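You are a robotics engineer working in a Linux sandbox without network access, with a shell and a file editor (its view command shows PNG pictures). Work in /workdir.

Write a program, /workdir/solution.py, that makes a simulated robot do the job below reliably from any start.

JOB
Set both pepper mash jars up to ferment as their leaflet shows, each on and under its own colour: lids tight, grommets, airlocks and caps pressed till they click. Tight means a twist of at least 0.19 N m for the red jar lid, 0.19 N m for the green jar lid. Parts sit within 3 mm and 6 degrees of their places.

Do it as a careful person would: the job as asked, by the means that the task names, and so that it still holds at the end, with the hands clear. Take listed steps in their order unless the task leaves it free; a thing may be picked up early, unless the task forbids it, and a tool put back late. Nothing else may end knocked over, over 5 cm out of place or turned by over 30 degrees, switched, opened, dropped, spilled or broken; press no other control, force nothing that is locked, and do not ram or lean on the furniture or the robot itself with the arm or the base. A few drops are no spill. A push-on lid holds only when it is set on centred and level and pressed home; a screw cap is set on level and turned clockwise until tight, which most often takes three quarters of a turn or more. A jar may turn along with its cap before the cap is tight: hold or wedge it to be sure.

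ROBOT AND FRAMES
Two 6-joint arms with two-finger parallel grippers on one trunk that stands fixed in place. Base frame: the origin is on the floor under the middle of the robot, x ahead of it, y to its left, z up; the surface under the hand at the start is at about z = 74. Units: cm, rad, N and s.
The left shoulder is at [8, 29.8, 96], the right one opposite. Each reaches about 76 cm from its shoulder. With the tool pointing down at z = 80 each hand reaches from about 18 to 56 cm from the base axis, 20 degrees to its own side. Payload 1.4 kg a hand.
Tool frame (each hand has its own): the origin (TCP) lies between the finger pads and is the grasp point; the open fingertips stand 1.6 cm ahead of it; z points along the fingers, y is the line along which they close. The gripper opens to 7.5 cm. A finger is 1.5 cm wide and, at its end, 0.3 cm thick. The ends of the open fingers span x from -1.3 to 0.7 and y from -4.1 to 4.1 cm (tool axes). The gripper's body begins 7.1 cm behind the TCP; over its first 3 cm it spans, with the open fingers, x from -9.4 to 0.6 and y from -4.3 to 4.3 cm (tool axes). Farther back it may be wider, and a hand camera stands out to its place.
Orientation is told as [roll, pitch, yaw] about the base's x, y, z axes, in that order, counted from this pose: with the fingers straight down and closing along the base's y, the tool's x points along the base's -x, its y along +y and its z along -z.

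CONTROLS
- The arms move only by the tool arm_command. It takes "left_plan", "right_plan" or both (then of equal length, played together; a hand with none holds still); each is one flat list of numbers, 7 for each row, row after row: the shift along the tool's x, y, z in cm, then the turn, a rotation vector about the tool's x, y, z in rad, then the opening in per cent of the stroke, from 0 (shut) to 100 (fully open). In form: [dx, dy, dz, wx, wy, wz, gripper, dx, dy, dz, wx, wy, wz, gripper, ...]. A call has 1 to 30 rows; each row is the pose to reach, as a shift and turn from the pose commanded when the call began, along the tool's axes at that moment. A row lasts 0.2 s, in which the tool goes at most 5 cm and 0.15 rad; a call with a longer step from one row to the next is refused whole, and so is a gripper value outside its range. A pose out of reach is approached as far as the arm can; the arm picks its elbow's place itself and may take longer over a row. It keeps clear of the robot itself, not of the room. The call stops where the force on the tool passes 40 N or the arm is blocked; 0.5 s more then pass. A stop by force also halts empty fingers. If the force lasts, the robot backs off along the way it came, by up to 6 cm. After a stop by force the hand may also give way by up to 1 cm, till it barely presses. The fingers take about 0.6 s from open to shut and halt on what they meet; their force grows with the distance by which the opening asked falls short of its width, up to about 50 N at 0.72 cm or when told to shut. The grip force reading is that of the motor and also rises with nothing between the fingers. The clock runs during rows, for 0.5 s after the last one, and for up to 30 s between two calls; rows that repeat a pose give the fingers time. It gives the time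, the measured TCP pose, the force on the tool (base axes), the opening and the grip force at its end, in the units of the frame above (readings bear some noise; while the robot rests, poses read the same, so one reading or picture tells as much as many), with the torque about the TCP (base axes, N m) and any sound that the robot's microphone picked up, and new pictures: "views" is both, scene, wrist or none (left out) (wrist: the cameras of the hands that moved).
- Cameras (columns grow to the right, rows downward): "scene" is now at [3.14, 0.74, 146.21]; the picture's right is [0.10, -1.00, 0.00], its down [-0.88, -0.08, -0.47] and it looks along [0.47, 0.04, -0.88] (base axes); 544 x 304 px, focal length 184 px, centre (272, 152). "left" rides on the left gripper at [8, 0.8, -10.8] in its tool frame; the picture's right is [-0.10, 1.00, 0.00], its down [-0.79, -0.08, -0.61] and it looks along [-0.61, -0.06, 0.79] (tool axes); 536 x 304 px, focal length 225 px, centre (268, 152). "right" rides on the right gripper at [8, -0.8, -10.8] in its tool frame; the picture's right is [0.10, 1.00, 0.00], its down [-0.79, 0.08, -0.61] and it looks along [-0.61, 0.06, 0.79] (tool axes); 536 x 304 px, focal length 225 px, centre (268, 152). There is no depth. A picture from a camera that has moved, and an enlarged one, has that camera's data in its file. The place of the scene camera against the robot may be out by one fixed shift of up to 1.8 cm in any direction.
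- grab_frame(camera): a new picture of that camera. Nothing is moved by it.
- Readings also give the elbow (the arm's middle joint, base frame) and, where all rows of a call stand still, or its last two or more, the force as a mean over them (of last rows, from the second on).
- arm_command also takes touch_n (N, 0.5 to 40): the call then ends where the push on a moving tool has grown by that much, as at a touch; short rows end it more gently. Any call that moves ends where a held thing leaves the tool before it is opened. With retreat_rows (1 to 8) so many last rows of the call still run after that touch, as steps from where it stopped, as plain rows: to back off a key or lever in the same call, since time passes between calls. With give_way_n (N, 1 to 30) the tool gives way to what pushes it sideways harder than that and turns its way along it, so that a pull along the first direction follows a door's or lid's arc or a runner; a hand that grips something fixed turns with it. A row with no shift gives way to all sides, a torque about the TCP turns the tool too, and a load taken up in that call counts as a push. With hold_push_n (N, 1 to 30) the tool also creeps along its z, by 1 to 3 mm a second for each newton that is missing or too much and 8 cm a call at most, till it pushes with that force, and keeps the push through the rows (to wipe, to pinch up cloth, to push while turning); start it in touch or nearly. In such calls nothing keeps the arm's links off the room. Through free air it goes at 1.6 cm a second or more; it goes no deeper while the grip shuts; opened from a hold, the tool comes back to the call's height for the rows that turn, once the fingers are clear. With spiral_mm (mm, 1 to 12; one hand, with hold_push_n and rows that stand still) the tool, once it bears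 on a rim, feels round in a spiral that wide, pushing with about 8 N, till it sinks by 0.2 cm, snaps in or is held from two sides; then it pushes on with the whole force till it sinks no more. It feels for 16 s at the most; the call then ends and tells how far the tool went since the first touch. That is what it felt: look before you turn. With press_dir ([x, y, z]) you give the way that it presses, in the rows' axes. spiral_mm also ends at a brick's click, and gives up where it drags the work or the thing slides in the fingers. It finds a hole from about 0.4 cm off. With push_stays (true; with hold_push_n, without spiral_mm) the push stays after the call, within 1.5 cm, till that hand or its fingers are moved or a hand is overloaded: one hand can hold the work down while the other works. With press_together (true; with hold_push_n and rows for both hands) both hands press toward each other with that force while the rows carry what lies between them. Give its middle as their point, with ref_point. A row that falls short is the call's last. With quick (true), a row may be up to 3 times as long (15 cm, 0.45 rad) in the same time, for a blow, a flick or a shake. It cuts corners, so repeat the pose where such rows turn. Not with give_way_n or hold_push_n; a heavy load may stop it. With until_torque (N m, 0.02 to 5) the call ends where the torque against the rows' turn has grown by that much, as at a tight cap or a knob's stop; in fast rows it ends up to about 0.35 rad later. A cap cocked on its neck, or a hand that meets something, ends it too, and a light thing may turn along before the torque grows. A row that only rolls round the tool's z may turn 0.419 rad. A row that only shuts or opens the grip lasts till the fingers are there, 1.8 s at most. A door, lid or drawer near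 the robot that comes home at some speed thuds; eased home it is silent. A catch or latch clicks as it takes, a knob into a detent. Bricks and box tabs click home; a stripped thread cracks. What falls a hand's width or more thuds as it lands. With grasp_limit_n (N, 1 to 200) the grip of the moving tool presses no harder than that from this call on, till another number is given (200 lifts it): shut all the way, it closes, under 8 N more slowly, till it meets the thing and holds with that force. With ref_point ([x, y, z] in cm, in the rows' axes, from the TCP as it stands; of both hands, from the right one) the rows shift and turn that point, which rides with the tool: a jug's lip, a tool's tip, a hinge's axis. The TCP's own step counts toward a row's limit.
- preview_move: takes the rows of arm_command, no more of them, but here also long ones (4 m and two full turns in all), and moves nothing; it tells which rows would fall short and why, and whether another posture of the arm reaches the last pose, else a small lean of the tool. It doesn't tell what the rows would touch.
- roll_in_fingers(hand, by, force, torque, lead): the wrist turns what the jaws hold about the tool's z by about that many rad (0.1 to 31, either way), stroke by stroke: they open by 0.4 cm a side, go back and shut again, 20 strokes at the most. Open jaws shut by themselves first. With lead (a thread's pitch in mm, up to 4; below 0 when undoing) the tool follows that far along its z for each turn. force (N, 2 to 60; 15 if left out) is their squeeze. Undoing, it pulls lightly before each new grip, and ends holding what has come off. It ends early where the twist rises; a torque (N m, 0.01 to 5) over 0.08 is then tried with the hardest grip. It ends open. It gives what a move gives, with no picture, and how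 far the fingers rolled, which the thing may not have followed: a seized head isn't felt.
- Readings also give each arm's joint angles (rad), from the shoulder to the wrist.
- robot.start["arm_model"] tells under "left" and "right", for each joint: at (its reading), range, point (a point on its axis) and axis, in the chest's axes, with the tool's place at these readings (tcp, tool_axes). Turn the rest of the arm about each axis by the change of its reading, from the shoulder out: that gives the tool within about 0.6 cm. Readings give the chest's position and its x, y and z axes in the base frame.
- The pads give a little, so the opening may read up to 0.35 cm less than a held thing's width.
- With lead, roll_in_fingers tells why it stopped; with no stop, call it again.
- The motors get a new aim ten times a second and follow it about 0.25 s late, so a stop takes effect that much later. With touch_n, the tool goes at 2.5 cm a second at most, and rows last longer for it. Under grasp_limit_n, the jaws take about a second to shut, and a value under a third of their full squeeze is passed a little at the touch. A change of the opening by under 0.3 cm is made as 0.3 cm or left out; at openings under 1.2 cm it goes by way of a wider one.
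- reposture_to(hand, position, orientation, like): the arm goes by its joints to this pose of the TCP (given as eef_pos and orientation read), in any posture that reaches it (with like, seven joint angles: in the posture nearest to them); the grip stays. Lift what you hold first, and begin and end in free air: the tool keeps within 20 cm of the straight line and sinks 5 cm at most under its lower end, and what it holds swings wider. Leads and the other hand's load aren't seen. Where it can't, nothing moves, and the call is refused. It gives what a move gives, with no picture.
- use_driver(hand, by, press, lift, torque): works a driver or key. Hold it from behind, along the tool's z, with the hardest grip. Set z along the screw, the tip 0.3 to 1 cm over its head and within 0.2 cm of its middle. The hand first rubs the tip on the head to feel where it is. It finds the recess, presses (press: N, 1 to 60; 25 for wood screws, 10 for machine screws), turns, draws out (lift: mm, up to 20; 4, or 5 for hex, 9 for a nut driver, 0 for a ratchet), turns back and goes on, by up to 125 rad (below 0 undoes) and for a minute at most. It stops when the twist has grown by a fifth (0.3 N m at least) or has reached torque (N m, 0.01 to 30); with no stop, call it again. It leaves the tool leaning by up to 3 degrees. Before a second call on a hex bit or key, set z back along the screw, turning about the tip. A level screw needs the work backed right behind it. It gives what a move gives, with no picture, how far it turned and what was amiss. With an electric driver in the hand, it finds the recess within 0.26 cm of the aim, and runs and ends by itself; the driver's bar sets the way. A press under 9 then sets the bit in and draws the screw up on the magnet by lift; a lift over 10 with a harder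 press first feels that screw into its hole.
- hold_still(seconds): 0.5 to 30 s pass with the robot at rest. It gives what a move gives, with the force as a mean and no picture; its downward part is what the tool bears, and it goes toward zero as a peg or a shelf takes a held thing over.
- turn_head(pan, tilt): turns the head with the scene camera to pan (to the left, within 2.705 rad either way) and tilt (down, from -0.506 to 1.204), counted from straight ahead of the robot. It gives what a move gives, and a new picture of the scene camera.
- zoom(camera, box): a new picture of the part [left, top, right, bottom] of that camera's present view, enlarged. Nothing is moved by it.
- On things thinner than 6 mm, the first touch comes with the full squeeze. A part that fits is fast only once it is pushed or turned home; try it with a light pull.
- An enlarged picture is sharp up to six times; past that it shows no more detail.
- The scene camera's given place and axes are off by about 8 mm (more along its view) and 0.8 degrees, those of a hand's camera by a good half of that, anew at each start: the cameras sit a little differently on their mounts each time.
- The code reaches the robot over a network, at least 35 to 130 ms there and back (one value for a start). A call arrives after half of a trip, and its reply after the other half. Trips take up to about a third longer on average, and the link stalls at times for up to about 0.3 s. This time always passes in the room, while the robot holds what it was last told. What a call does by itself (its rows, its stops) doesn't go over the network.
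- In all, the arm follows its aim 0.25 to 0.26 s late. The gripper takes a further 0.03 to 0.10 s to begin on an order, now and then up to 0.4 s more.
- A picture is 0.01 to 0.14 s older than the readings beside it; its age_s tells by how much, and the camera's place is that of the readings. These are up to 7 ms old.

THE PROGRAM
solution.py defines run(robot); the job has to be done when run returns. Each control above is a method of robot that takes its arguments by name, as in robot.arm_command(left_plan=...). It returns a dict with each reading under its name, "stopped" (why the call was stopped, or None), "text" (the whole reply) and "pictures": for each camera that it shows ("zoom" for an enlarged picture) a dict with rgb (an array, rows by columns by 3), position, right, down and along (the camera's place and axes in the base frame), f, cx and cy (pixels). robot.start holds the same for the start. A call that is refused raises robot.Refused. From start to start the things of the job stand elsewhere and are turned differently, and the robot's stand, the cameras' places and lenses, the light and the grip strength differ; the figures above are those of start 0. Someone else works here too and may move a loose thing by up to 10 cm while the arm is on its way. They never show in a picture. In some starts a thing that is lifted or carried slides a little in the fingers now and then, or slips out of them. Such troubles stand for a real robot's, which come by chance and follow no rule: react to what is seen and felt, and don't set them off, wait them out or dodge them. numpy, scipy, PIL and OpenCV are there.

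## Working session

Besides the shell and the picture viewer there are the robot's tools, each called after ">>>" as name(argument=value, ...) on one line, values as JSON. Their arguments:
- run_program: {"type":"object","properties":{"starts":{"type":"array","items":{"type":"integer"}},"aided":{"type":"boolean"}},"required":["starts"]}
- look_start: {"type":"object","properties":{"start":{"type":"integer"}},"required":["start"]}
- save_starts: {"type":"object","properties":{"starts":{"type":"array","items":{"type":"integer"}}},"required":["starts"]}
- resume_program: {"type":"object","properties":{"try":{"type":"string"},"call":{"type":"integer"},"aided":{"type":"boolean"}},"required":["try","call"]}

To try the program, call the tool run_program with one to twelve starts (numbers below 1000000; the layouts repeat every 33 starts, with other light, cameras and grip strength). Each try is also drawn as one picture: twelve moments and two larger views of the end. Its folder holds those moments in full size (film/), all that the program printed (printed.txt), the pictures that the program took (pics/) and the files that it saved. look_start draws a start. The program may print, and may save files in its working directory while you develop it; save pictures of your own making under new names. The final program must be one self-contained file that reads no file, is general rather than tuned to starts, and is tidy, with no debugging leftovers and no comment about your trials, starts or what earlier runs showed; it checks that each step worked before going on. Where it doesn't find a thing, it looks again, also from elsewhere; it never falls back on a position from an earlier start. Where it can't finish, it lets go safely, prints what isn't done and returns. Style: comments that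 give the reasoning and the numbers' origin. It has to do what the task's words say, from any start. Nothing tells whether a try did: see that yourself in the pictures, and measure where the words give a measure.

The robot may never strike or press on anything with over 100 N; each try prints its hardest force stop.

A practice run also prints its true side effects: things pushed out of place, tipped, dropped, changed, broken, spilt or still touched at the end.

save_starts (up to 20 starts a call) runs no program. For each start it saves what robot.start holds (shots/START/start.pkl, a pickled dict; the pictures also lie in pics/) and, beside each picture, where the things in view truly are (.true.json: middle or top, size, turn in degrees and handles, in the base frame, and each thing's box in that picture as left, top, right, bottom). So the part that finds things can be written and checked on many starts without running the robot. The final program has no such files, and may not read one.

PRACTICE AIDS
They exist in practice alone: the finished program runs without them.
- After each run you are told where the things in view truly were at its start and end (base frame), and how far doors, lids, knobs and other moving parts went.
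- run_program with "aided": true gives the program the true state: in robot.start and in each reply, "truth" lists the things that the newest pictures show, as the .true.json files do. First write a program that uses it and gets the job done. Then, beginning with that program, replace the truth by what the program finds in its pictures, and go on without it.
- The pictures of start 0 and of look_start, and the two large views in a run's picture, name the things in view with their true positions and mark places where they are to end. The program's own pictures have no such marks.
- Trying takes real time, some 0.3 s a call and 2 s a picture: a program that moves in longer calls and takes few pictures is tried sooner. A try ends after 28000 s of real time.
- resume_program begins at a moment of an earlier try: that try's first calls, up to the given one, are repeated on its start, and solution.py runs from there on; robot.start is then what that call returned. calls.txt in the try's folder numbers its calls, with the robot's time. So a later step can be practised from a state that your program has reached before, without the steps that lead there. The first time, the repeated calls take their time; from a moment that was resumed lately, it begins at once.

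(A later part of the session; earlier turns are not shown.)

```bash
cd /workdir && cat src/h_bench.py src/i_grips.py
```

```text
# ---------------------------------------------------------------------------
# The bench: what stands where, how to look at it, and how to get about without touching it
# ---------------------------------------------------------------------------

# Balls that stand for an arm, by pictures of it: link (see links()), centre and radius.
BALLS = ([(0, (0, 0, z), 4.8) for z in (11, 17, 22)] + [(1, (0, 0, 0), 5.8)]
         + [(1, (-1, 0, z), 4.8) for z in (6, 11, 16, 21)] + [(2, (0, 0, 0), 4.6)]
         + [(2, (x, 0, WRIST_LINK), 3.8) for x in (0, -4, -7.5)]
         + [(4, (-HAND_CRANK, 0, z), 3.3) for z in (-11, -14)]
         + [(4, (x, y, -8.2), 1.9) for x in (-7.9, -4.4, -0.9) for y in (-3, 0, 3)]
         + [(4, (x, 0, -12.3), 1.2) for x in (1, 3.5, 6)] + [(4, (8.7, 0, -11.7), 2.4)])
RADII = np.array([radius for _, _, radius in BALLS])
FAR = 4.0  # distances are of no interest beyond this

PARTS = ([("leaflet", None), ("stand", None), ("rack", None), ("rack", None)]
         + [(kind, colour) for kind in ("lid", "cap", "jar", "grommet", "airlock") for colour in ("red", "green")]
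         + [("weight", None), ("weight", None), ("bell", None), ("bell", None)])  # the surest finds first


def balls(q, side):
    frames = links(q, side)
    return np.stack([(frames[link] @ np.r_[centre, 1.0])[..., :3] for link, centre, _ in BALLS], -2)


def parked(hand):
    """High and to the side, where an arm hides nothing from the scene camera."""
    return tool_pose((24, 32 * hand.side - 1, 113), 0.0, np.radians(38))


class Trouble(Exception):
    """A step went wrong in a way that calls for a new look at the table."""


class Bench:
    def __init__(self, robot):
        self.robot, self.belief = robot, Belief()
        self.hands = [Hand(robot, self.belief, name) for name in SIDE]
        # The scene camera's error along the table is booked on the table and all that is on it.
        self.table = Node(self.belief, None, np.eye(4), spread(0.9, 0.1, 0.05, 0.7))
        self.parts = [Thing(self.table, kind, colour, np.eye(4), np.zeros(6)) for kind, colour in PARTS]
        self.known = []
        self.random = np.random.default_rng(0)
        for hand in self.hands:
            fit([hand.view(robot.start["pictures"][hand.name])], hand.fingers, [])
            hand.glide(parked(hand), speed=15)
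        picture = robot.turn_head(pan=0.13, tilt=0.98)["pictures"]["scene"]
        self.camera = Node(self.belief, self.table, camera_pose(picture), spread(0.01, 0.8, 0.7, 0.01))
        self.overview = View(picture, self.camera)
        self.extent = table_extent(self.overview)
        self.furnish()
        self.survey()

    def furnish(self):
        """A wall runs along the table's left and far edges, and a fridge stands at its right."""
        (near, right), (far, left) = self.extent
        SHAPES["top"] = Shape(boxes=[np.array([(near, right, 0), (far, left, TABLE_Z)])])
        SHAPES["walls"] = Shape(boxes=np.array([[(-99, left + 0.5, 0), (199, 199, 199)], [(far, -199, 0), (199, 199, 199)],
                                                [(near - 6, -199, 0), (199, right - 2.5, 87)]]))
        SHAPES["plate"] = Shape(boxes=[np.array([(-30, -42, 80), (16, 42, 89)])])  # the arms stand on it
        self.top, self.walls, self.plate = (Thing(self.table, kind, None, self.table.pose, np.zeros(6))
                                            for kind in ("top", "walls", "plate"))

    def loose(self, part):
        return part.parent is self.table

    def stack(self, thing):
        """The thing, all that it stands on and, but for the stand, all that is fitted to these."""
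        under = [thing] if self.loose(thing) else self.stack(thing.parent)
        return under + [part for part in self.known if part.parent is thing and (thing.kind != "stand")] + [thing]

    def survey(self):
        """Checks all things in an enlarged scene picture and looks for those that are missing."""
        for hand in self.hands:
            self.travel(hand, parked(hand))
        low, high = self.extent
        pixels = self.overview.project(lattice(np.r_[low, TABLE_Z], np.r_[high, TABLE_Z + 9]))
        size = np.array([self.overview.width, self.overview.height])
        tile = size // 4
        counts = np.minimum(np.ceil(np.ptp(pixels, axis=0) / tile).astype(int), 4)
        corner = np.clip((pixels.min(0) + pixels.max(0) - counts * tile) // 2, 0, size - counts * tile).astype(int)
        view = View(stitch([self.robot.zoom(camera="scene", box=np.r_[at, at + tile].tolist())["pictures"]["zoom"]
                            for at in corner + tile * np.array(list(np.ndindex(*counts)))]), self.camera)
        first = not self.known
        for part in filter(self.loose, self.known):
            self.belief.loosen(part, spread(0.3, 0, 0, 3))
        for part, share in fit([view], self.known, self.known).items():
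            if share < 0.3 and self.loose(part):
                self.known.remove(part)
        self.find(view)
        if first:
            self.extent = table_extent(view)
            self.furnish()

    def find(self, view):
        tint, found = tints(view, *self.extent), []
        for part in self.parts:
            if part not in self.known:
                score, pose = locate(view, tint, self.extent, part, self.known, resting_poses(part.kind))
                if score > FOUND:
                    part.put(self.table, pose, spread(0.5, 0.1, 1.0, 3) if part.kind == "leaflet" else spread(0.5, 0.02, 0.2, 5))
                    self.known.append(part)
                    found.append(part)
        fit([view], found, self.known)

    def take_bearings(self, hand):
        """The first picture of a hand's camera may be 3 cm off, so it should show many things."""
        hand.opening = FULL_GAP
        self.travel(hand, tool_pose((30, 5 + 17 * hand.side, 96), -0.3 * hand.side, 0.15))
        picture = self.robot.grab_frame(camera=hand.name)["pictures"][hand.name]
        fit([hand.view(picture)], self.known + hand.fingers, self.known + [self.plate])

    def look(self, hand, *focus, wide=False):
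        """Fits an enlarged picture round the things, and with wide the whole picture too."""
        told = hand.picture
        sketch = View(told, hand.camera)
        pixels = sketch.project(np.concatenate([carry(thing.pose, thing.shape.skin()) for thing in focus]))
        size = np.array([sketch.width, sketch.height])
        border = sketch.scale(focus[0]) * (0.8 + 2 * focus[0].doubt(hand))
        box = np.rint(size * np.clip(((np.ptp(pixels, axis=0) + 2 * border) / size).max(), 0.2, 0.7))
        corner = np.clip((pixels.min(0) + pixels.max(0) - box) // 2, 0, size - box)
        pictures = [self.robot.zoom(camera=hand.name, box=np.r_[corner, corner + box].astype(int).tolist())["pictures"]["zoom"]]
        if wide:
            pictures.append(self.robot.grab_frame(camera=hand.name)["pictures"][hand.name])
        fingers = hand.fingers if hand.gap > 7.4 else []
        return fit([hand.view(picture) for picture in pictures], self.known + fingers, self.known + [self.plate])

    def clearance(self, hand, q, gap, spare=()):
        """For each set of joint angles the least distance between the arm and anything else.

        The fingers and what they hold may touch the things to spare.
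        """
        tips = finger_points(gap).reshape(-1, 3)
        if hand.held:
            tips = np.r_[tips, carry(hand.held.local, hand.held.shape.skin())]
        arm = balls(q, hand.side)
        points = np.concatenate([arm, carry(forward(q, hand.side), tips)], 1)
        radii = np.r_[RADII, np.zeros(len(tips))]
        other, = (other for other in self.hands if other is not hand)
        theirs = np.r_[balls(other.angles, other.side), [other.pose[:3, 3] - 2 * other.pose[:3, 2]]]
        apart = cdist(arm.reshape(-1, 3), theirs) - np.r_[RADII, 6.0]
        least = np.minimum((apart.min(1).reshape(len(q), -1) - RADII).min(1) - 1.5, FAR)
        for thing in self.known + [self.top, self.walls, self.plate]:
            if thing is not hand.held:
                count = len(RADII) if thing in spare else len(radii)
                rows, columns = np.nonzero(cdist(points[:, :count].reshape(-1, 3), [thing.middle]).reshape(len(q), -1)
                                           < radii[:count] + thing.shape.size + FAR)
                distance = thing.shape.distance(carry(inverse(thing.pose), points[rows, columns])) - radii[columns]
                np.minimum.at(least, rows, distance)
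        return least

    def detours(self, hand, start, goal):
        """Ways to the goal as lists of poses: straight, up and over, and then by chance."""
        yield [goal]
        shoulder = YAW_AXIS * [1, hand.side, 1]

        def moved(pose, height, back):
            towards = unit((shoulder - pose[:3, 3]) * [1, 1, 0])
            return frame(p=back * towards + max(height - pose[2, 3], 0) * UP) @ pose

        for height in range(80, 110, 4):
            for leave, arrive in ((0, 0), (0, 7), (7, 0), (7, 7), (15, 15)):
                yield [moved(start, height, leave), moved(goal, height, arrive), goal]
        lean = np.arccos(np.clip(-start[2, 2], -1, 1))
        for _ in range(300):
            bearing, radius = self.random.uniform(-1.2, 0.4) * hand.side, self.random.uniform(22, 50)
            point = shoulder + (radius * np.cos(bearing), radius * np.sin(bearing), self.random.uniform(-10, 14))
            via = tool_pose(point, bearing + self.random.uniform(-0.4, 0.4), lean if hand.load else self.random.uniform(0.2, 1.0))
            height, back = self.random.uniform(76, 98), self.random.uniform(0, 8)
            yield [moved(start, height, back), via, moved(goal, height, back), goal]

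    def travel(self, hand, goal, spare=()):
        """Goes to the goal with room to spare, and the slower the less room there is."""
        start = hand.pose
        if np.linalg.norm(offset_from(goal, start, np.zeros(3)) * [1, 1, 1, 22, 22, 22]) < 1.2:
            return
        gap = max(hand.gap, hand.opening)
        ends, limits = hand.reach(np.array([start, goal]))
        room_at_ends = self.clearance(hand, ends, gap, spare)
        if limits[1] < 0 or room_at_ends[1] < -0.2:
            raise Trouble(f"no room for the {hand.name} hand")
        for wish in (2.5, 1.2):
            for corners in self.detours(hand, start, goal):
                legs = [np.linalg.norm(offset_from(b, a, np.zeros(3)) * [1, 1, 1, 22, 22, 22]) for a, b in zip([start] + corners, corners)]
                poses = np.concatenate([between(a, b, np.linspace(0, 1, int(leg) + 2)[1:])
                                        for a, b, leg in zip([start] + corners, corners, legs)])
                q, margin = hand.reach(poses)
                if margin.min() < min(0.06, limits.min() - 0.01):
                    continue
                way = np.concatenate([sum(legs[:i]) + np.linspace(0, leg, int(leg) + 2)[1:] for i, leg in enumerate(legs)])
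                room = self.clearance(hand, q, gap, spare)
                needed = np.minimum(room_at_ends[0] + 0.12 * way, room_at_ends[1] + 0.12 * (way[-1] - way)) - 0.25
                if (room > np.minimum(needed, wish)).all():
                    to_corner = np.abs(way[:, None] - np.cumsum([0] + legs)).min(1)
                    speed = np.minimum(np.minimum(5 + 5 * np.maximum(room, 0), 5 + 3 * to_corner), 14 if hand.load else 21)
                    clock = np.cumsum(np.diff(np.r_[0, way]) / speed)
                    ticks = np.linspace(0, clock[-1], int(clock[-1] / 0.2) + 2)[1:]
                    q = np.r_[[hand.angles], q]
                    return hand.follow(np.stack([np.interp(ticks, np.r_[0, clock], angle) for angle in q.T], 1))
        raise Trouble(f"no free way for the {hand.name} hand")


# ---------------------------------------------------------------------------
# Choosing a hand and a grip that suit both the part's place and its goal
# ---------------------------------------------------------------------------

PINCH = np.array([0.15, 0.0, 1.15])  # the point of the tool that goes on a part's axis

# The width between the pads, how high over the table the fingertips are when they pick the
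# part up, and their squeeze in N. They stay clear of the lid under a grommet and of the
# shoulders of a jar. The full squeeze would flatten a grommet to half its width.
GRIPS = {"jar": (4.84, 7.65, 50), "weight": (1.44, 1.05, 30), "lid": (5.56, 0.35, 50), "grommet": (2.38, 0.72, 6),
         "airlock": (3.25, 0.45, 40), "bell": (2.22, 1.9, 15), "cap": (3.94, 0.35, 20)}
AIRLOCK_WAIST = 4.6  # the middle of its barrel
SPINS = np.radians(np.arange(0, 360, 6))


def opening_for(part):
    return min(GRIPS[part.kind][0] + 1.7, FULL_GAP)


def leans_for(part):
    """The angles between the fingers and the part's axis that are tried."""
    if part.kind == "airlock":  # it lies, so 90 degrees is straight from above
        return np.radians(np.r_[np.arange(45, 156, 5), -np.arange(45, 156, 5)])
    return np.radians(np.arange(0, 81, 5))


def holds(part, leans):
    """The tool's poses in the part's frame."""
    poses = tool_pose(np.zeros(3), 0.0, leans)
    poses[:, :3, 3] = -poses[:, :3, :3] @ PINCH
    tips = carry(poses, finger_points(0).reshape(-1, 3))
    if part.kind == "airlock":
        side = np.sign(leans)
        poses[:, 0, 3] += side * (SHAPES["airlock"].high[0] - GRIPS["airlock"][1] - (side[:, None] * tips[..., 0]).max(1))
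        poses[:, 2, 3] += AIRLOCK_WAIST
    else:
        poses[:, 2, 3] += GRIPS[part.kind][1] - tips[..., 2].min(1)
    return poses


def spun(pose, spins):
    return pose @ frame(turn(2, spins))


def stances(part, pose, leans):
    """The part's pose turned about its axis in each way that it can be held: lean, spin, 4, 4."""
    if abs(pose[2, 2]) > 0.7:
        return np.broadcast_to(spun(pose, SPINS), (len(leans), len(SPINS), 4, 4))
    level = np.arctan2(-pose[2, 1], -pose[2, 0])  # its x then points down, and the fingers close level
    return spun(pose, level + np.pi * (leans < 0)[:, None] + np.radians([0, -10, 10]))


def ease(bench, hand, part, tools, spare, limit=600):
    """How well the arm takes each of the tool poses: 1 is with ease, under 0 not at all."""
    flat = tools.reshape(-1, 4, 4)
    q, margin = hand.reach(flat)
    # Past the limits, the wrist should not be bent far aside and the fingers should close level.
    score = np.minimum((margin - 0.04) / 0.25, 1) - 0.15 * (q[:, 4] - np.pi / 2) ** 2 - 0.02 * q[:, 5] ** 2 - np.abs(flat[:, 2, 1])
    chosen = np.flatnonzero(score > 0)
    for some in np.array_split(chosen, len(chosen) // limit + 1) if len(chosen) else ():
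        room = bench.clearance(hand, q[some], opening_for(part), spare)
        score[some] = np.where(room > 0.15, score[some] * (np.minimum(room / 1.5, 1) * 0.9 + 0.1 * room / FAR), room - 0.15)
    return score.reshape(tools.shape[:-2])


def liking(part, leans):
    """A moderate lean shows the camera most and loads the wrist least."""
    best = np.radians(62 if part.kind == "airlock" else 25)
    return 1 - 0.25 * np.minimum((leans - best) ** 2, 2)


def seat_ease(bench, hand, part, host, seat, leans, hold):
    """The ease of each lean and spin at the part's seat and just above it."""
    spare = bench.stack(host)
    scores = [ease(bench, hand, part, stances(part, shift(z=up) @ seat, leans) @ hold[:, None], spare) for up in (0.0, 3.0)]
    score = np.minimum(*scores)
    if part.kind == "lid":  # it is turned on at once, clockwise
        score = np.min([np.roll(score, steps, 1) for steps in range(7)], 0)
    if part.kind == "airlock":  # steeper, the fingers cover its mouth; flatter, the lid hides the grommet
        score[(leans < np.radians(44)) | (leans > np.radians(76))] = -1
    return score


def free_spots(bench, part):
    """Poses in which the part could be put down on the table."""
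    low, high = bench.extent
    points = level_grid(low + 7, high - 6, 5.0).reshape(-1, 3) + UP
    for other in bench.known:
        if other is not part:
            points = points[other.shape.distance(carry(inverse(other.pose), points)) > part.shape.size + 1.0]
    poses = resting_poses(part.kind)[::3 if part.kind == "airlock" else 99]
    return (frame(p=points * [1, 1, 0])[:, None] @ poses).reshape(-1, 4, 4)


def plan_move(bench, part, host, seat):
    """Gives a hand, its pose in the part's frame, and where to put the part down first, if at all."""
    leans = leans_for(part)
    hold, liked = holds(part, leans), liking(part, leans)
    spare = [part, bench.top]
    tools = stances(part, part.pose, leans) @ hold[:, None]
    picks = np.array([ease(bench, hand, part, tools, spare) for hand in bench.hands])
    seats = np.array([seat_ease(bench, hand, part, host, seat, leans, hold) for hand in bench.hands])
    if part.kind == "jar":  # square, so it fits its pocket in four ways only
        onward = np.max([np.roll(seats, quarter * len(SPINS) // 4, 2) for quarter in range(4)], 0)
    else:
        onward = seats.max(2, keepdims=True)

    def joint(a, b):
        return np.where(np.minimum(a, b) > 0, 0.8 * np.minimum(a, b) + 0.2 * np.maximum(a, b), 0)

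    score, spot = joint(picks, onward) * liked[:, None], None
    if score.max() < 0.4:
        spots = free_spots(bench, part)
        there = np.array([stances(part, pose, leans) @ hold[:, None] for pose in spots])[:, :, ::1 if part.kind == "airlock" else 3]
        there = np.stack([ease(bench, hand, part, there[:, :, :1] if part.kind == "airlock" else there, spare).max(2)
                          for hand in bench.hands], 1)
        first = joint(picks.max(2), there)
        second = (joint(there, seats.max(2)) * liked).max((1, 2))
        # Where no one stop will do, any stop that gives the next plan much choice is a gain.
        worth = joint(first.max((1, 2)), second + 0.02 * (there > 0.3).mean((1, 2))) * np.where(second > 0, 0.6, 0.01)
        best = np.argmax(worth)
        if worth[best] > score.max():
            score, spot = joint(picks, there[best][..., None]), spots[best]
    if score.max() <= 0:
        raise Trouble(f"the {part.name} is out of reach")
    side, lean, spin = np.unravel_index(np.argmax(score), score.shape)
    plan_move.last = (score.max(), np.degrees(leans[lean]), picks.max(), seats.max())
    return bench.hands[side], inverse(part.pose) @ tools[lean, spin], spot
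```

```bash
cd /workdir && cat src/j_job.py src/k_fit.py tmp/devtools.py tmp/e5.py
```

```text
# ---------------------------------------------------------------------------
# Picking a part up and putting it down
# ---------------------------------------------------------------------------

SEEN = 0.25  # the least share of met edges for a thing that is where it is thought to be
JAR_WEIGHT = 2.9  # N, from how far the joints give under it; the other parts are too light to tell


def lookout(bench, hand, grip):
    """A pose back from the grip that shows the part, with the fingers higher than any loose jar."""
    poses = np.array([shift(z=up) @ grip @ shift(z=-back) for back in (7, 10, 13, 16) for up in (0, 2, 4, 6)])
    q, margin = hand.reach(poses)
    room = bench.clearance(hand, q, hand.opening)
    score = np.minimum(margin / 0.15, 1) + np.minimum(room / 2.5, 1) + np.minimum(poses[:, 2, 3] - 86, 0) / 6
    score -= np.linalg.norm(poses[:, :3, 3] - grip[:3, 3], axis=1) / 50 + 9 * ((margin < 0.03) | (room < 0.3))
    return poses[np.argmax(score)]


def close_on(bench, hand, part):
    width, _, squeeze = GRIPS[part.kind]
    hand.grip(0, squeeze)
    if not 0.6 < hand.gap / width < 1.15:
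        hand.grip(opening_for(part))
        raise Trouble(f"the fingers missed the {part.name}")
    centred = inverse(hand.pose) @ part.pose
    centred[1, 3] -= carry(centred, part.pivot)[1]
    part.put(hand, hand.pose @ centred, np.r_[0.15, 0.05, 0.15, np.radians([1.5, 2.5, 1.5])])
    hand.held = part


def pick_up(bench, hand, part, hold):
    if part.doubt(hand) > 1.2:
        bench.take_bearings(hand)
    hand.opening = opening_for(part)
    bench.travel(hand, lookout(bench, hand, part.pose @ hold))
    bench.belief.loosen(part, spread(0.15, 0, 0, 2))
    if bench.look(hand, part, wide=True).get(part, 0) < SEEN:
        raise Trouble(f"the {part.name} is not where it was")
    bench.travel(hand, shift(z=0.7) @ part.pose @ hold, [bench.top])
    if bench.look(hand, part).get(part, 0) < SEEN:
        raise Trouble(f"the {part.name} is not where it was")
    hand.take_aim(part.pose @ hold, PINCH, 0.7, within=0.08)
    height = carry(part.pose @ hold, PINCH)[2]
    for _ in range(3):
        if abs(carry(hand.pose, PINCH)[2] - height) > 0.12:
            hand.sink(PINCH, height)
    close_on(bench, hand, part)
    hand.load = JAR_WEIGHT * (part.kind == "jar")
    hand.glide(shift(z=2.5) @ hand.pose, speed=5)
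    bench.look(hand, part)


def let_go(bench, hand, parent, sigma, by=1.3):
    part = hand.held
    pose = part.pose
    hand.grip(GRIPS[part.kind][0] + by)
    hand.held, hand.load = None, 0.0
    part.put(parent, pose, sigma)


def withdraw(bench, hand):
    hand.glide(shift(z=2.0) @ hand.pose @ shift(z=-1.5), speed=6)


def put_down(bench, hand, part, spot):
    tools = stances(part, spot, np.array([-part.local[0, 2]]))[0] @ inverse(part.local)
    tool = tools[np.argmax(ease(bench, hand, part, tools, [bench.top]))]
    bench.travel(hand, shift(z=2.0) @ tool)
    hand.load = 0.0
    hand.glide(shift(z=-0.1) @ tool, speed=3)
    let_go(bench, hand, bench.table, np.zeros(6))
    part.put(bench.table, tool @ inverse(hand.pose) @ part.pose, spread(0.3, 0.02, 0.2, 6))
    withdraw(bench, hand)


def fetch(bench, seat):
    """Gives a hand that holds the part for the seat in such a way that it reaches the seat."""
    for _ in range(4):
        parts = [part for part in bench.known if part.kind == seat.kind and part.colour in (seat.colour, None)
                 and bench.loose(part)]
        if not parts:
            raise Trouble(f"no {seat.kind} is to be seen")
        part = min(parts, key=lambda part: np.linalg.norm(part.middle - seat.at(0)[:3, 3]))
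        hand, hold, spot = plan_move(bench, part, seat.host, seat.at(seat.home))
        for other in bench.hands:
            if other is not hand:
                bench.travel(other, parked(other))
        pick_up(bench, hand, part, hold)
        if spot is None:
            return hand
        put_down(bench, hand, part, spot)
    raise Trouble(f"no grip on the {part.name} reaches its place")


# ---------------------------------------------------------------------------
# Fitting a part
# ---------------------------------------------------------------------------

# The leaflet's steps: the part, what it goes on, and the height of its bottom over that
# thing's bottom where it first can touch and where it is home.
STEPS = [("jar", "stand", 3.15, 1.2), ("weight", "jar", 9.15, 5.75), ("lid", "jar", 9.15, 8.3),
         ("grommet", "lid", 1.73, 1.21), ("airlock", "grommet", 1.5, -0.17), ("bell", "airlock", 6.7, 2.8),
         ("cap", "airlock", 6.7, 5.4)]
TIP = np.array([0.2, 0.0, 1.55])  # between the ends of the fingers
# Where a part is tried in turn, in cm from where the pictures put its seat.
PECKS = [(r * np.cos(a), r * np.sin(a)) for r, a in zip([0, 0] + [0.1] * 4 + [0.17] * 6, np.arange(12) * 2.4)]


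class Seat:
    """The place of one part."""

    def __init__(self, kind, colour, host, mouth, home):
        self.kind, self.colour, self.host, self.mouth, self.home = kind, colour, host, mouth, home
        self.centre = shift(POCKET_X * (1 if colour == "green" else -1), POCKET_Y) if kind == "jar" else np.eye(4)
        self.part = None

    def at(self, height):
        return self.host.pose @ self.centre @ shift(z=height)

    def miss(self, part):
        """The part's distance from the seat's axis, its height in the host, and its tilt in degrees."""
        pose = inverse(self.at(0)) @ part.pose
        return np.hypot(*pose[:2, 3]), pose[2, 3], np.degrees(np.arccos(min(pose[2, 2], 1.0)))


class Fitting:
    """One hand at work on the part that it has brought to a seat."""

    def __init__(self, bench, hand, seat):
        self.bench, self.hand, self.seat, self.part = bench, hand, seat, hand.held
        self.hold = inverse(self.part.local)
        self.stack = bench.stack(seat.host)
        spins = np.arange(4) * np.pi / 2 if seat.kind == "jar" else SPINS
        score = np.minimum(*[ease(bench, hand, self.part, spun(seat.at(height), spins) @ self.hold, self.stack)
                             for height in (seat.home, seat.mouth + 1.5)])
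        if seat.kind == "lid":  # as long a stroke as the arm makes with ease
            strokes = np.minimum.accumulate([np.roll(score, steps) for steps in range(19)])
            steps = max(np.count_nonzero(strokes.max(1) > 0.45) - 1, 4)
            score, self.stroke = strokes[steps], steps * SPINS[1]
        if score.max() <= 0:
            raise Trouble(f"the hand can't bring the {self.part.name} to its place")
        self.spin = spins[np.argmax(score)]

    def tool(self, height, turned=0.0):
        """The tool's pose with the part at that height, and turned clockwise by so much."""
        if self.hand.held:
            self.hold = inverse(self.part.local)
        return spun(self.seat.at(height), self.spin - turned) @ self.hold

    @property
    def bottom(self):
        return inverse(self.hold)[:3, 3]

    @property
    def height(self):
        return self.seat.miss(self.part)[1]

    def look(self, wide=False):
        met = self.bench.look(self.hand, self.part, self.seat.host, wide=wide)
        return met

    def shaken(self):
        """After a touch, the part may have slid in the fingers and the stand on the table."""
        belief = self.bench.belief
        belief.loosen(self.part, spread(0.05, 0.05, 1, 1))
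        for thing in set(self.stack):
            if thing.kind in ("stand", "jar"):
                belief.loosen(thing, spread(0.04, 0, 0.3 * (thing.kind == "jar"), 0.4))

    def approach(self):
        self.bench.travel(self.hand, self.tool(self.seat.mouth + 1.6))
        self.bench.belief.loosen(self.part, np.r_[0.15, 0.02, 0.15, np.radians([1, 3, 1])])
        self.look(wide=True)

    def enter(self, depth, pecks=PECKS):
        """Lowers the part into the mouth. If it stays on the rim, it is lifted and tried a little aside."""
        hand, mouth = self.hand, self.seat.mouth
        for aside in pecks:
            hand.glide(self.tool(mouth + 0.5), speed=3)
            self.look()
            hand.take_aim(shift(*aside) @ self.tool(mouth), self.bottom, 0.5)
            hand.sink(self.bottom, self.seat.at(mouth - depth - 0.5)[2, 3])
            if self.height < mouth - depth:
                return True
            self.shaken()
        return False

    def press(self, point, forces):
        """Pushes down at a point of the tool, harder step by step, till something clicks."""
        hand, before = self.hand, 0.0
        hand.sounds = ""
        pose = hand.pose
        for force in forces:
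            pose = shift(z=carry(hand.pose, point)[2] - carry(pose, point)[2] - 0.15) @ pose
            hand.follow(np.tile(hand.reach(pose)[0], (3, 1)), push=np.linspace(before, force, 4)[1:], at=point)
            before = force
            if "click" in hand.sounds:
                break
        hand.follow(np.tile(hand.angles, (3, 1)), push=np.linspace(before, 0, 4)[1:], at=point)
        self.shaken()
        return "click" in hand.sounds

    def press_with_tips(self, gap):
        hand, part = self.hand, self.part
        top = carry(part.pose, (0, 0, part.shape.high[2]))
        pose = frame(hand.pose[:3, :3], top - hand.pose[:3, :3] @ TIP)
        hand.glide(shift(z=0.9) @ pose, speed=4)
        self.look()
        hand.grip(gap, 200)
        pose[:3, 3] += carry(part.pose, (0, 0, part.shape.high[2])) - top
        hand.take_aim(shift(z=0.15) @ pose, TIP, 0.7, within=0.08)
        hand.sink(TIP, top[2] - 0.3)
        return self.press(TIP, FORCES)

    def twist(self):
        hand = self.hand
        return (hand.moment + np.cross(hand.pose[:3, 3] - self.part.middle, hand.force) / 100)[2]

    def screw(self):
        hand, turned, total = self.hand, 0.0, 0.0
        while total < 4 * np.pi:
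            if turned > self.stroke - 0.1:
                hand.follow(np.tile(hand.angles, (2, 1)), push=[4, 0], at=self.bottom)
                self.shaken()
                self.look()
                let_go(self.bench, hand, self.seat.host, spread(0.05, 0.05, 0.5, 1), by=2)
                hand.follow(hand.reach(self.tool(self.height, np.linspace(turned, 0, int(turned / 0.13) + 2)[1:]))[0])
                close_on(self.bench, hand, self.part)
                self.part.pose = self.part.pose @ frame(turn(2, turned))
                turned = 0.0
            step = min(0.21, self.stroke - turned)
            hand.follow(hand.reach(self.tool(self.height, turned + step * np.array([0.5, 1.0])))[0], push=8, at=self.bottom)
            turned, total = turned + step, total + step
            if self.twist() > 0.45:
                break
        hand.follow(np.tile(hand.angles, (2, 1)), push=[4, 0], at=self.bottom)

    def release(self, by=1.3):
        let_go(self.bench, self.hand, self.seat.host, spread(0.1, 0.2, 2, 1), by)

    def leave(self):
        withdraw(self.bench, self.hand)
        self.look()


FORCES = (4, 8, 12, 16, 20, 24)


def fit_part(bench, seat):
    hand = fetch(bench, seat)
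    work = Fitting(bench, hand, seat)
    work.approach()
    part, kind = work.part, seat.kind
    if kind == "jar":
        work.enter(0.5)
        hand.load = 0.0
        hand.glide(work.tool(seat.home - 0.1), speed=1.5)
        work.shaken()
        work.look()
        work.release()
    elif kind in ("weight", "bell"):
        work.enter(0.5)
        hand.glide(work.tool({"weight": 7.7, "bell": 5.05}[kind]), speed=1.5)
        work.look()
        work.release(0.6)
        part.put(seat.host, seat.at(seat.home), spread(0.2, 0.4, 2, 1))
    elif kind == "lid":
        work.enter(0.5)
        hand.glide(work.tool(seat.home - 0.1), speed=1.5)
        work.screw()
        work.look()
        work.release(2)
    else:
        work.enter(0.25, PECKS[:3])
        work.look()
        if kind == "airlock":
            work.press(work.bottom, FORCES)
            work.look()
            work.release()
        else:
            work.press(work.bottom, FORCES[:1])
            work.look()
            work.release()
            work.press_with_tips(1.3)
    work.leave()
    seat.part = part
import pickle,time,os
from PIL import Image,ImageDraw
np.set_printoptions(precision=2,suppress=True,linewidth=200)
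KIND={'jar stand':'stand','airlock rack':'rack','jar lid':'lid','grommet':'grommet','airlock cap':'cap','airlock bell':'bell','glass weight':'weight','mash jar':'jar','airlock':'airlock','airlock leaflet':'leaflet'}
def true_list(ts):
    out=[]
    for t in ts:
        n=t['name'];col=None
        for c in ('red','green','white'):
            if n.startswith(c+' '): n=n[len(c)+1:];col=c if c!='white' else None
        k=KIND[n];R=turn(2,np.radians(t['yaw']))
        if k=='leaflet':
            R=turn(2,np.radians(wrap(t['yaw']+90,180)));P=frame(R@turn(1,np.radians(30)),np.r_[t['centre'][:2],74]-R[:,0]*9.65)
        elif t['tilt']>45:
            R=R@turn(1,-np.pi/2);P=frame(R,np.array(t['centre'])-R@SHAPES[k].middle)
        else: P=frame(R,[t['centre'][0],t['centre'][1],t['foot_top_z'][0]])
        out.append((k,col,P))
    return out
def draw(view,things,scale=2,gam=0.6,others=None):
    im=Image.fromarray((255*(view.rgb/255.)**gam).astype(np.uint8)).resize((int(view.width*scale),int(view.height*scale)),Image.BICUBIC);d=ImageDraw.Draw(im)
    for t in things:
        l,_=visible_edges(view,t,things if others is None else others,6/view.scale(t))
        for u in (view.project(carry(t.pose,l))+0.5)*scale: d.ellipse([u[0]-1,u[1]-1,u[0]+.5,u[1]+.5],fill='yellow')
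    for c in cv2.findContours(view.covered,cv2.RETR_LIST,cv2.CHAIN_APPROX_SIMPLE)[0]:
        if len(c)>2: d.polygon([tuple(u) for u in (c[:,0]+.5)*scale],outline='cyan')
    return im
def TP(p,yaw=0,tilt=0): return tool_pose(p,np.radians(yaw),np.radians(tilt))
class Fake:
    def __init__(s,start): s.start=start
def fake_bench(start,T,extent=None):
    b=Bench.__new__(Bench);b.robot=Fake(start);b.belief=Belief();b.hands=[Hand(b.robot,b.belief,n) for n in SIDE];b.table=Node(b.belief,None,np.eye(4),np.zeros(6));b.random=np.random.default_rng(0)
    b.parts=b.known=[Thing(b.table,k,c,P,spread(.1,.02,.1,1)) for k,c,P in T];b.extent=extent;b.furnish()
    for h in b.hands: h.read_angles=solve(parked(h),h.side)[0];h.aim=h.read=parked(h);h.nudge(np.zeros(12))
    return b
LOGF=[None]
def log(*a):
    if LOGF[0] is None: LOGF[0]=open('log.txt','w')
    print(*[round(float(x),2) if isinstance(x,(float,np.floating)) else x for x in a],file=LOGF[0],flush=True)
class Spy:
    """Wraps the robot: keeps the newest truth, logs unusual lines."""
    def __init__(s,robot):
        s.r=robot;s.start=robot.start;s.last=robot.start;s.clock=0;s.calls=0;s.now=[];SPY[0]=s
        import sys,types
        m=sys.modules['dev']=types.ModuleType('dev');m.__dict__.update(globals())
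        for v in globals().values():
            if isinstance(v,type) and v.__module__==Spy.__init__.__globals__['__name__']: v.__module__='dev'
    def __reduce_ex__(s,p): return (Fake,(None,))
    def __getattr__(s,n):
        f=getattr(s.r,n)
        def g(**k):
            r=f(**k);s.calls+=1
            if 'clock' in r: s.last=r;s.clock=r['clock']
            if isinstance(r.get('truth'),list): s.now=r['truth']
            if r.get('heard'): log('   [%.0f] heard'%s.clock,r['heard'])
            if r.get('stopped'): log('   [%.0f] STOP'%s.clock,r['stopped'])
            return r
        return g
SPY=[None]
def truth_of(thing,now=None):
    c=[]
    for t in now or getattr(SPY[0],'now',[]):
        n=t['name'];col=None
        for x in ('red','green','white'):
            if n.startswith(x+' '): n=n[len(x)+1:];col=x if x!='white' else None
        if KIND[n]==thing.kind and col==thing.colour: c.append(t)
    return min(c,key=lambda t:np.linalg.norm(t['centre']-thing.middle)) if c else None
_fit=fit;NV=[0]
def fit(views,things,scenery):
    if not SPY[0]: return _fit(views,things,scenery)
    import gzip
    NV[0]+=1;os.makedirs('ov',exist_ok=True);sm=[v.__dict__.pop('smooth') for v in views]
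    with gzip.open('ov/%03d.pkl'%NV[0],'wb',1) as f: pickle.dump((views,things,scenery,getattr(SPY[0],'now',[])),f)
    for v,x in zip(views,sm): v.smooth=x
    m=_fit(views,things,scenery)
    draw(views[0],things,1 if views[0].width>600 else 1.5,others=scenery).save('ov/%03d.jpg'%NV[0],quality=85)
    return m
def load_fit(run,n):
    import gzip
    views,things,scenery,now=pickle.load(gzip.open(f'runs/{run}/ov/{n:03d}.pkl'))
    for v in views: v.smooth=cv2.GaussianBlur(v.rgb.astype(np.float32),(0,0),.8)
    return views,things,scenery,now
_send=Hand.send
def send(s,aims,**o):
    a0,r0=solve(s.aim,s.side)[0],s.read_angles
    try: return _send(s,aims,**o)
    finally:
        if SPY[0]:
            r=SPY[0].last
            with open('moves.pkl','ab') as f: pickle.dump(dict(t=SPY[0].clock,n=NV[0],side=s.side,a0=a0,r0=r0,aims=np.array(aims),read=s.read_angles,F=r[s.name+'_contact_force'],M=r[s.name+'_moment'],held=s.held and s.held.kind,gap=s.gap,who=[f.name for f in __import__('traceback').extract_stack()[-4:-1]]),f)
Hand.send=send
def load_moves(run):
    f=open(f'runs/{run}/moves.pkl','rb');o=[]
    while f.peek(1): o.append(pickle.load(f))
    return o
def wrapm(cls,name,after):
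    f=getattr(cls,name)
    def g(s,*a,**k):
        c=SPY[0].calls;r=f(s,*a,**k);after(s,r,SPY[0].calls-c,*a);return r
    setattr(cls,name,g)
def rep(tag,w,m=None):
    part,seat,hand=w.part,w.seat,w.hand
    d=(inverse(seat.at(0))@part.pose);e=part.middle-seat.at(0)[:3,3];tp,th=truth_of(part),truth_of(seat.host);s=''
    if tp and th and m is not None:
        o=carry(frame(turn(2,np.radians(th['yaw']))),seat.centre[:3,3]);s='| true %s z %.2f tilt %s/%s'%((np.array(tp['centre'])-th['centre']-o)[:2],tp['foot_top_z'][0]-th['foot_top_z'][0],tp['tilt'],th['tilt'])
        if part.kind=='lid': s+=' yaw %d %d'%(tp['yaw'],th['yaw'])
    log('  %s t%.0f est %s z %.2f tilt %.1f %s'%(tag,SPY[0].clock,e[:2],d[2,3],seat.miss(part)[2],s),'' if m is None else '#%d met %.2f %.2f'%(NV[0],m.get(part,-1),m.get(seat.host,-1)))
W=[None]
wrapm(Fitting,'__init__',lambda s,r,c,*a:(W.__setitem__(0,s),log(s.part.name,s.hand.name,np.array(plan_move.last),'gap',s.hand.gap,getattr(s,'stroke',''))))
wrapm(Fitting,'look',lambda s,r,c,*a:rep('look',s,r))
wrapm(Hand,'sink',lambda s,r,c,*a:W[0] and s.held is W[0].part and rep('sunk(%d) lag2 %d'%(AIM[0],1000*(solve(s.aim,s.side)[0]-s.read_angles-s.lead-s.burden(s.angles)/STIFFNESS)[1]),W[0]))
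AIM=[0];wrapm(Hand,'take_aim',lambda s,r,c,*a:AIM.__setitem__(0,c))
wrapm(Fitting,'twist',lambda s,r,c,*a:log('    twist %.2f z %.2f'%(r,s.height),s.hand.moment))
_fo=Hand.follow
def fo(s,path,push=0.,twist=0.,at=(0,0,0)):
    r=_fo(s,path,push,twist,at)
    if np.ndim(push) and push[-1]>0: log('    push',push[-1],'F',s.force,'z %.2f'%(carry(s.pose,at)[2]-W[0].seat.at(0)[2,3]),((s.angles-path[-1])*1e3).round(),'off %.1f'%np.linalg.norm((s.aim-s.read)[:3,3]))
    return r
Hand.follow=fo
def run(robot):
    robot=Spy(robot);b=Bench(robot);log('known',len(b.known),b.extent)
    got={('stand',c):b.parts[1] for c in ('red','green')}
    col='red' if robot.start['right_eef_pos'][0]*100%2<1 else 'green'
    for kind,hk,mouth,home in STEPS:
        seat=Seat(kind,col,got[hk,col],mouth,home)
        for k in range(3):
            try: fit_part(b,seat);break
            except Trouble as e:
                log('TROUBLE',e,[f.name for f in __import__('traceback').extract_tb(e.__traceback__)][2:])
                if any(h.held for h in b.hands): return
                b.survey()
        else: return
        got[kind,col]=seat.part
```

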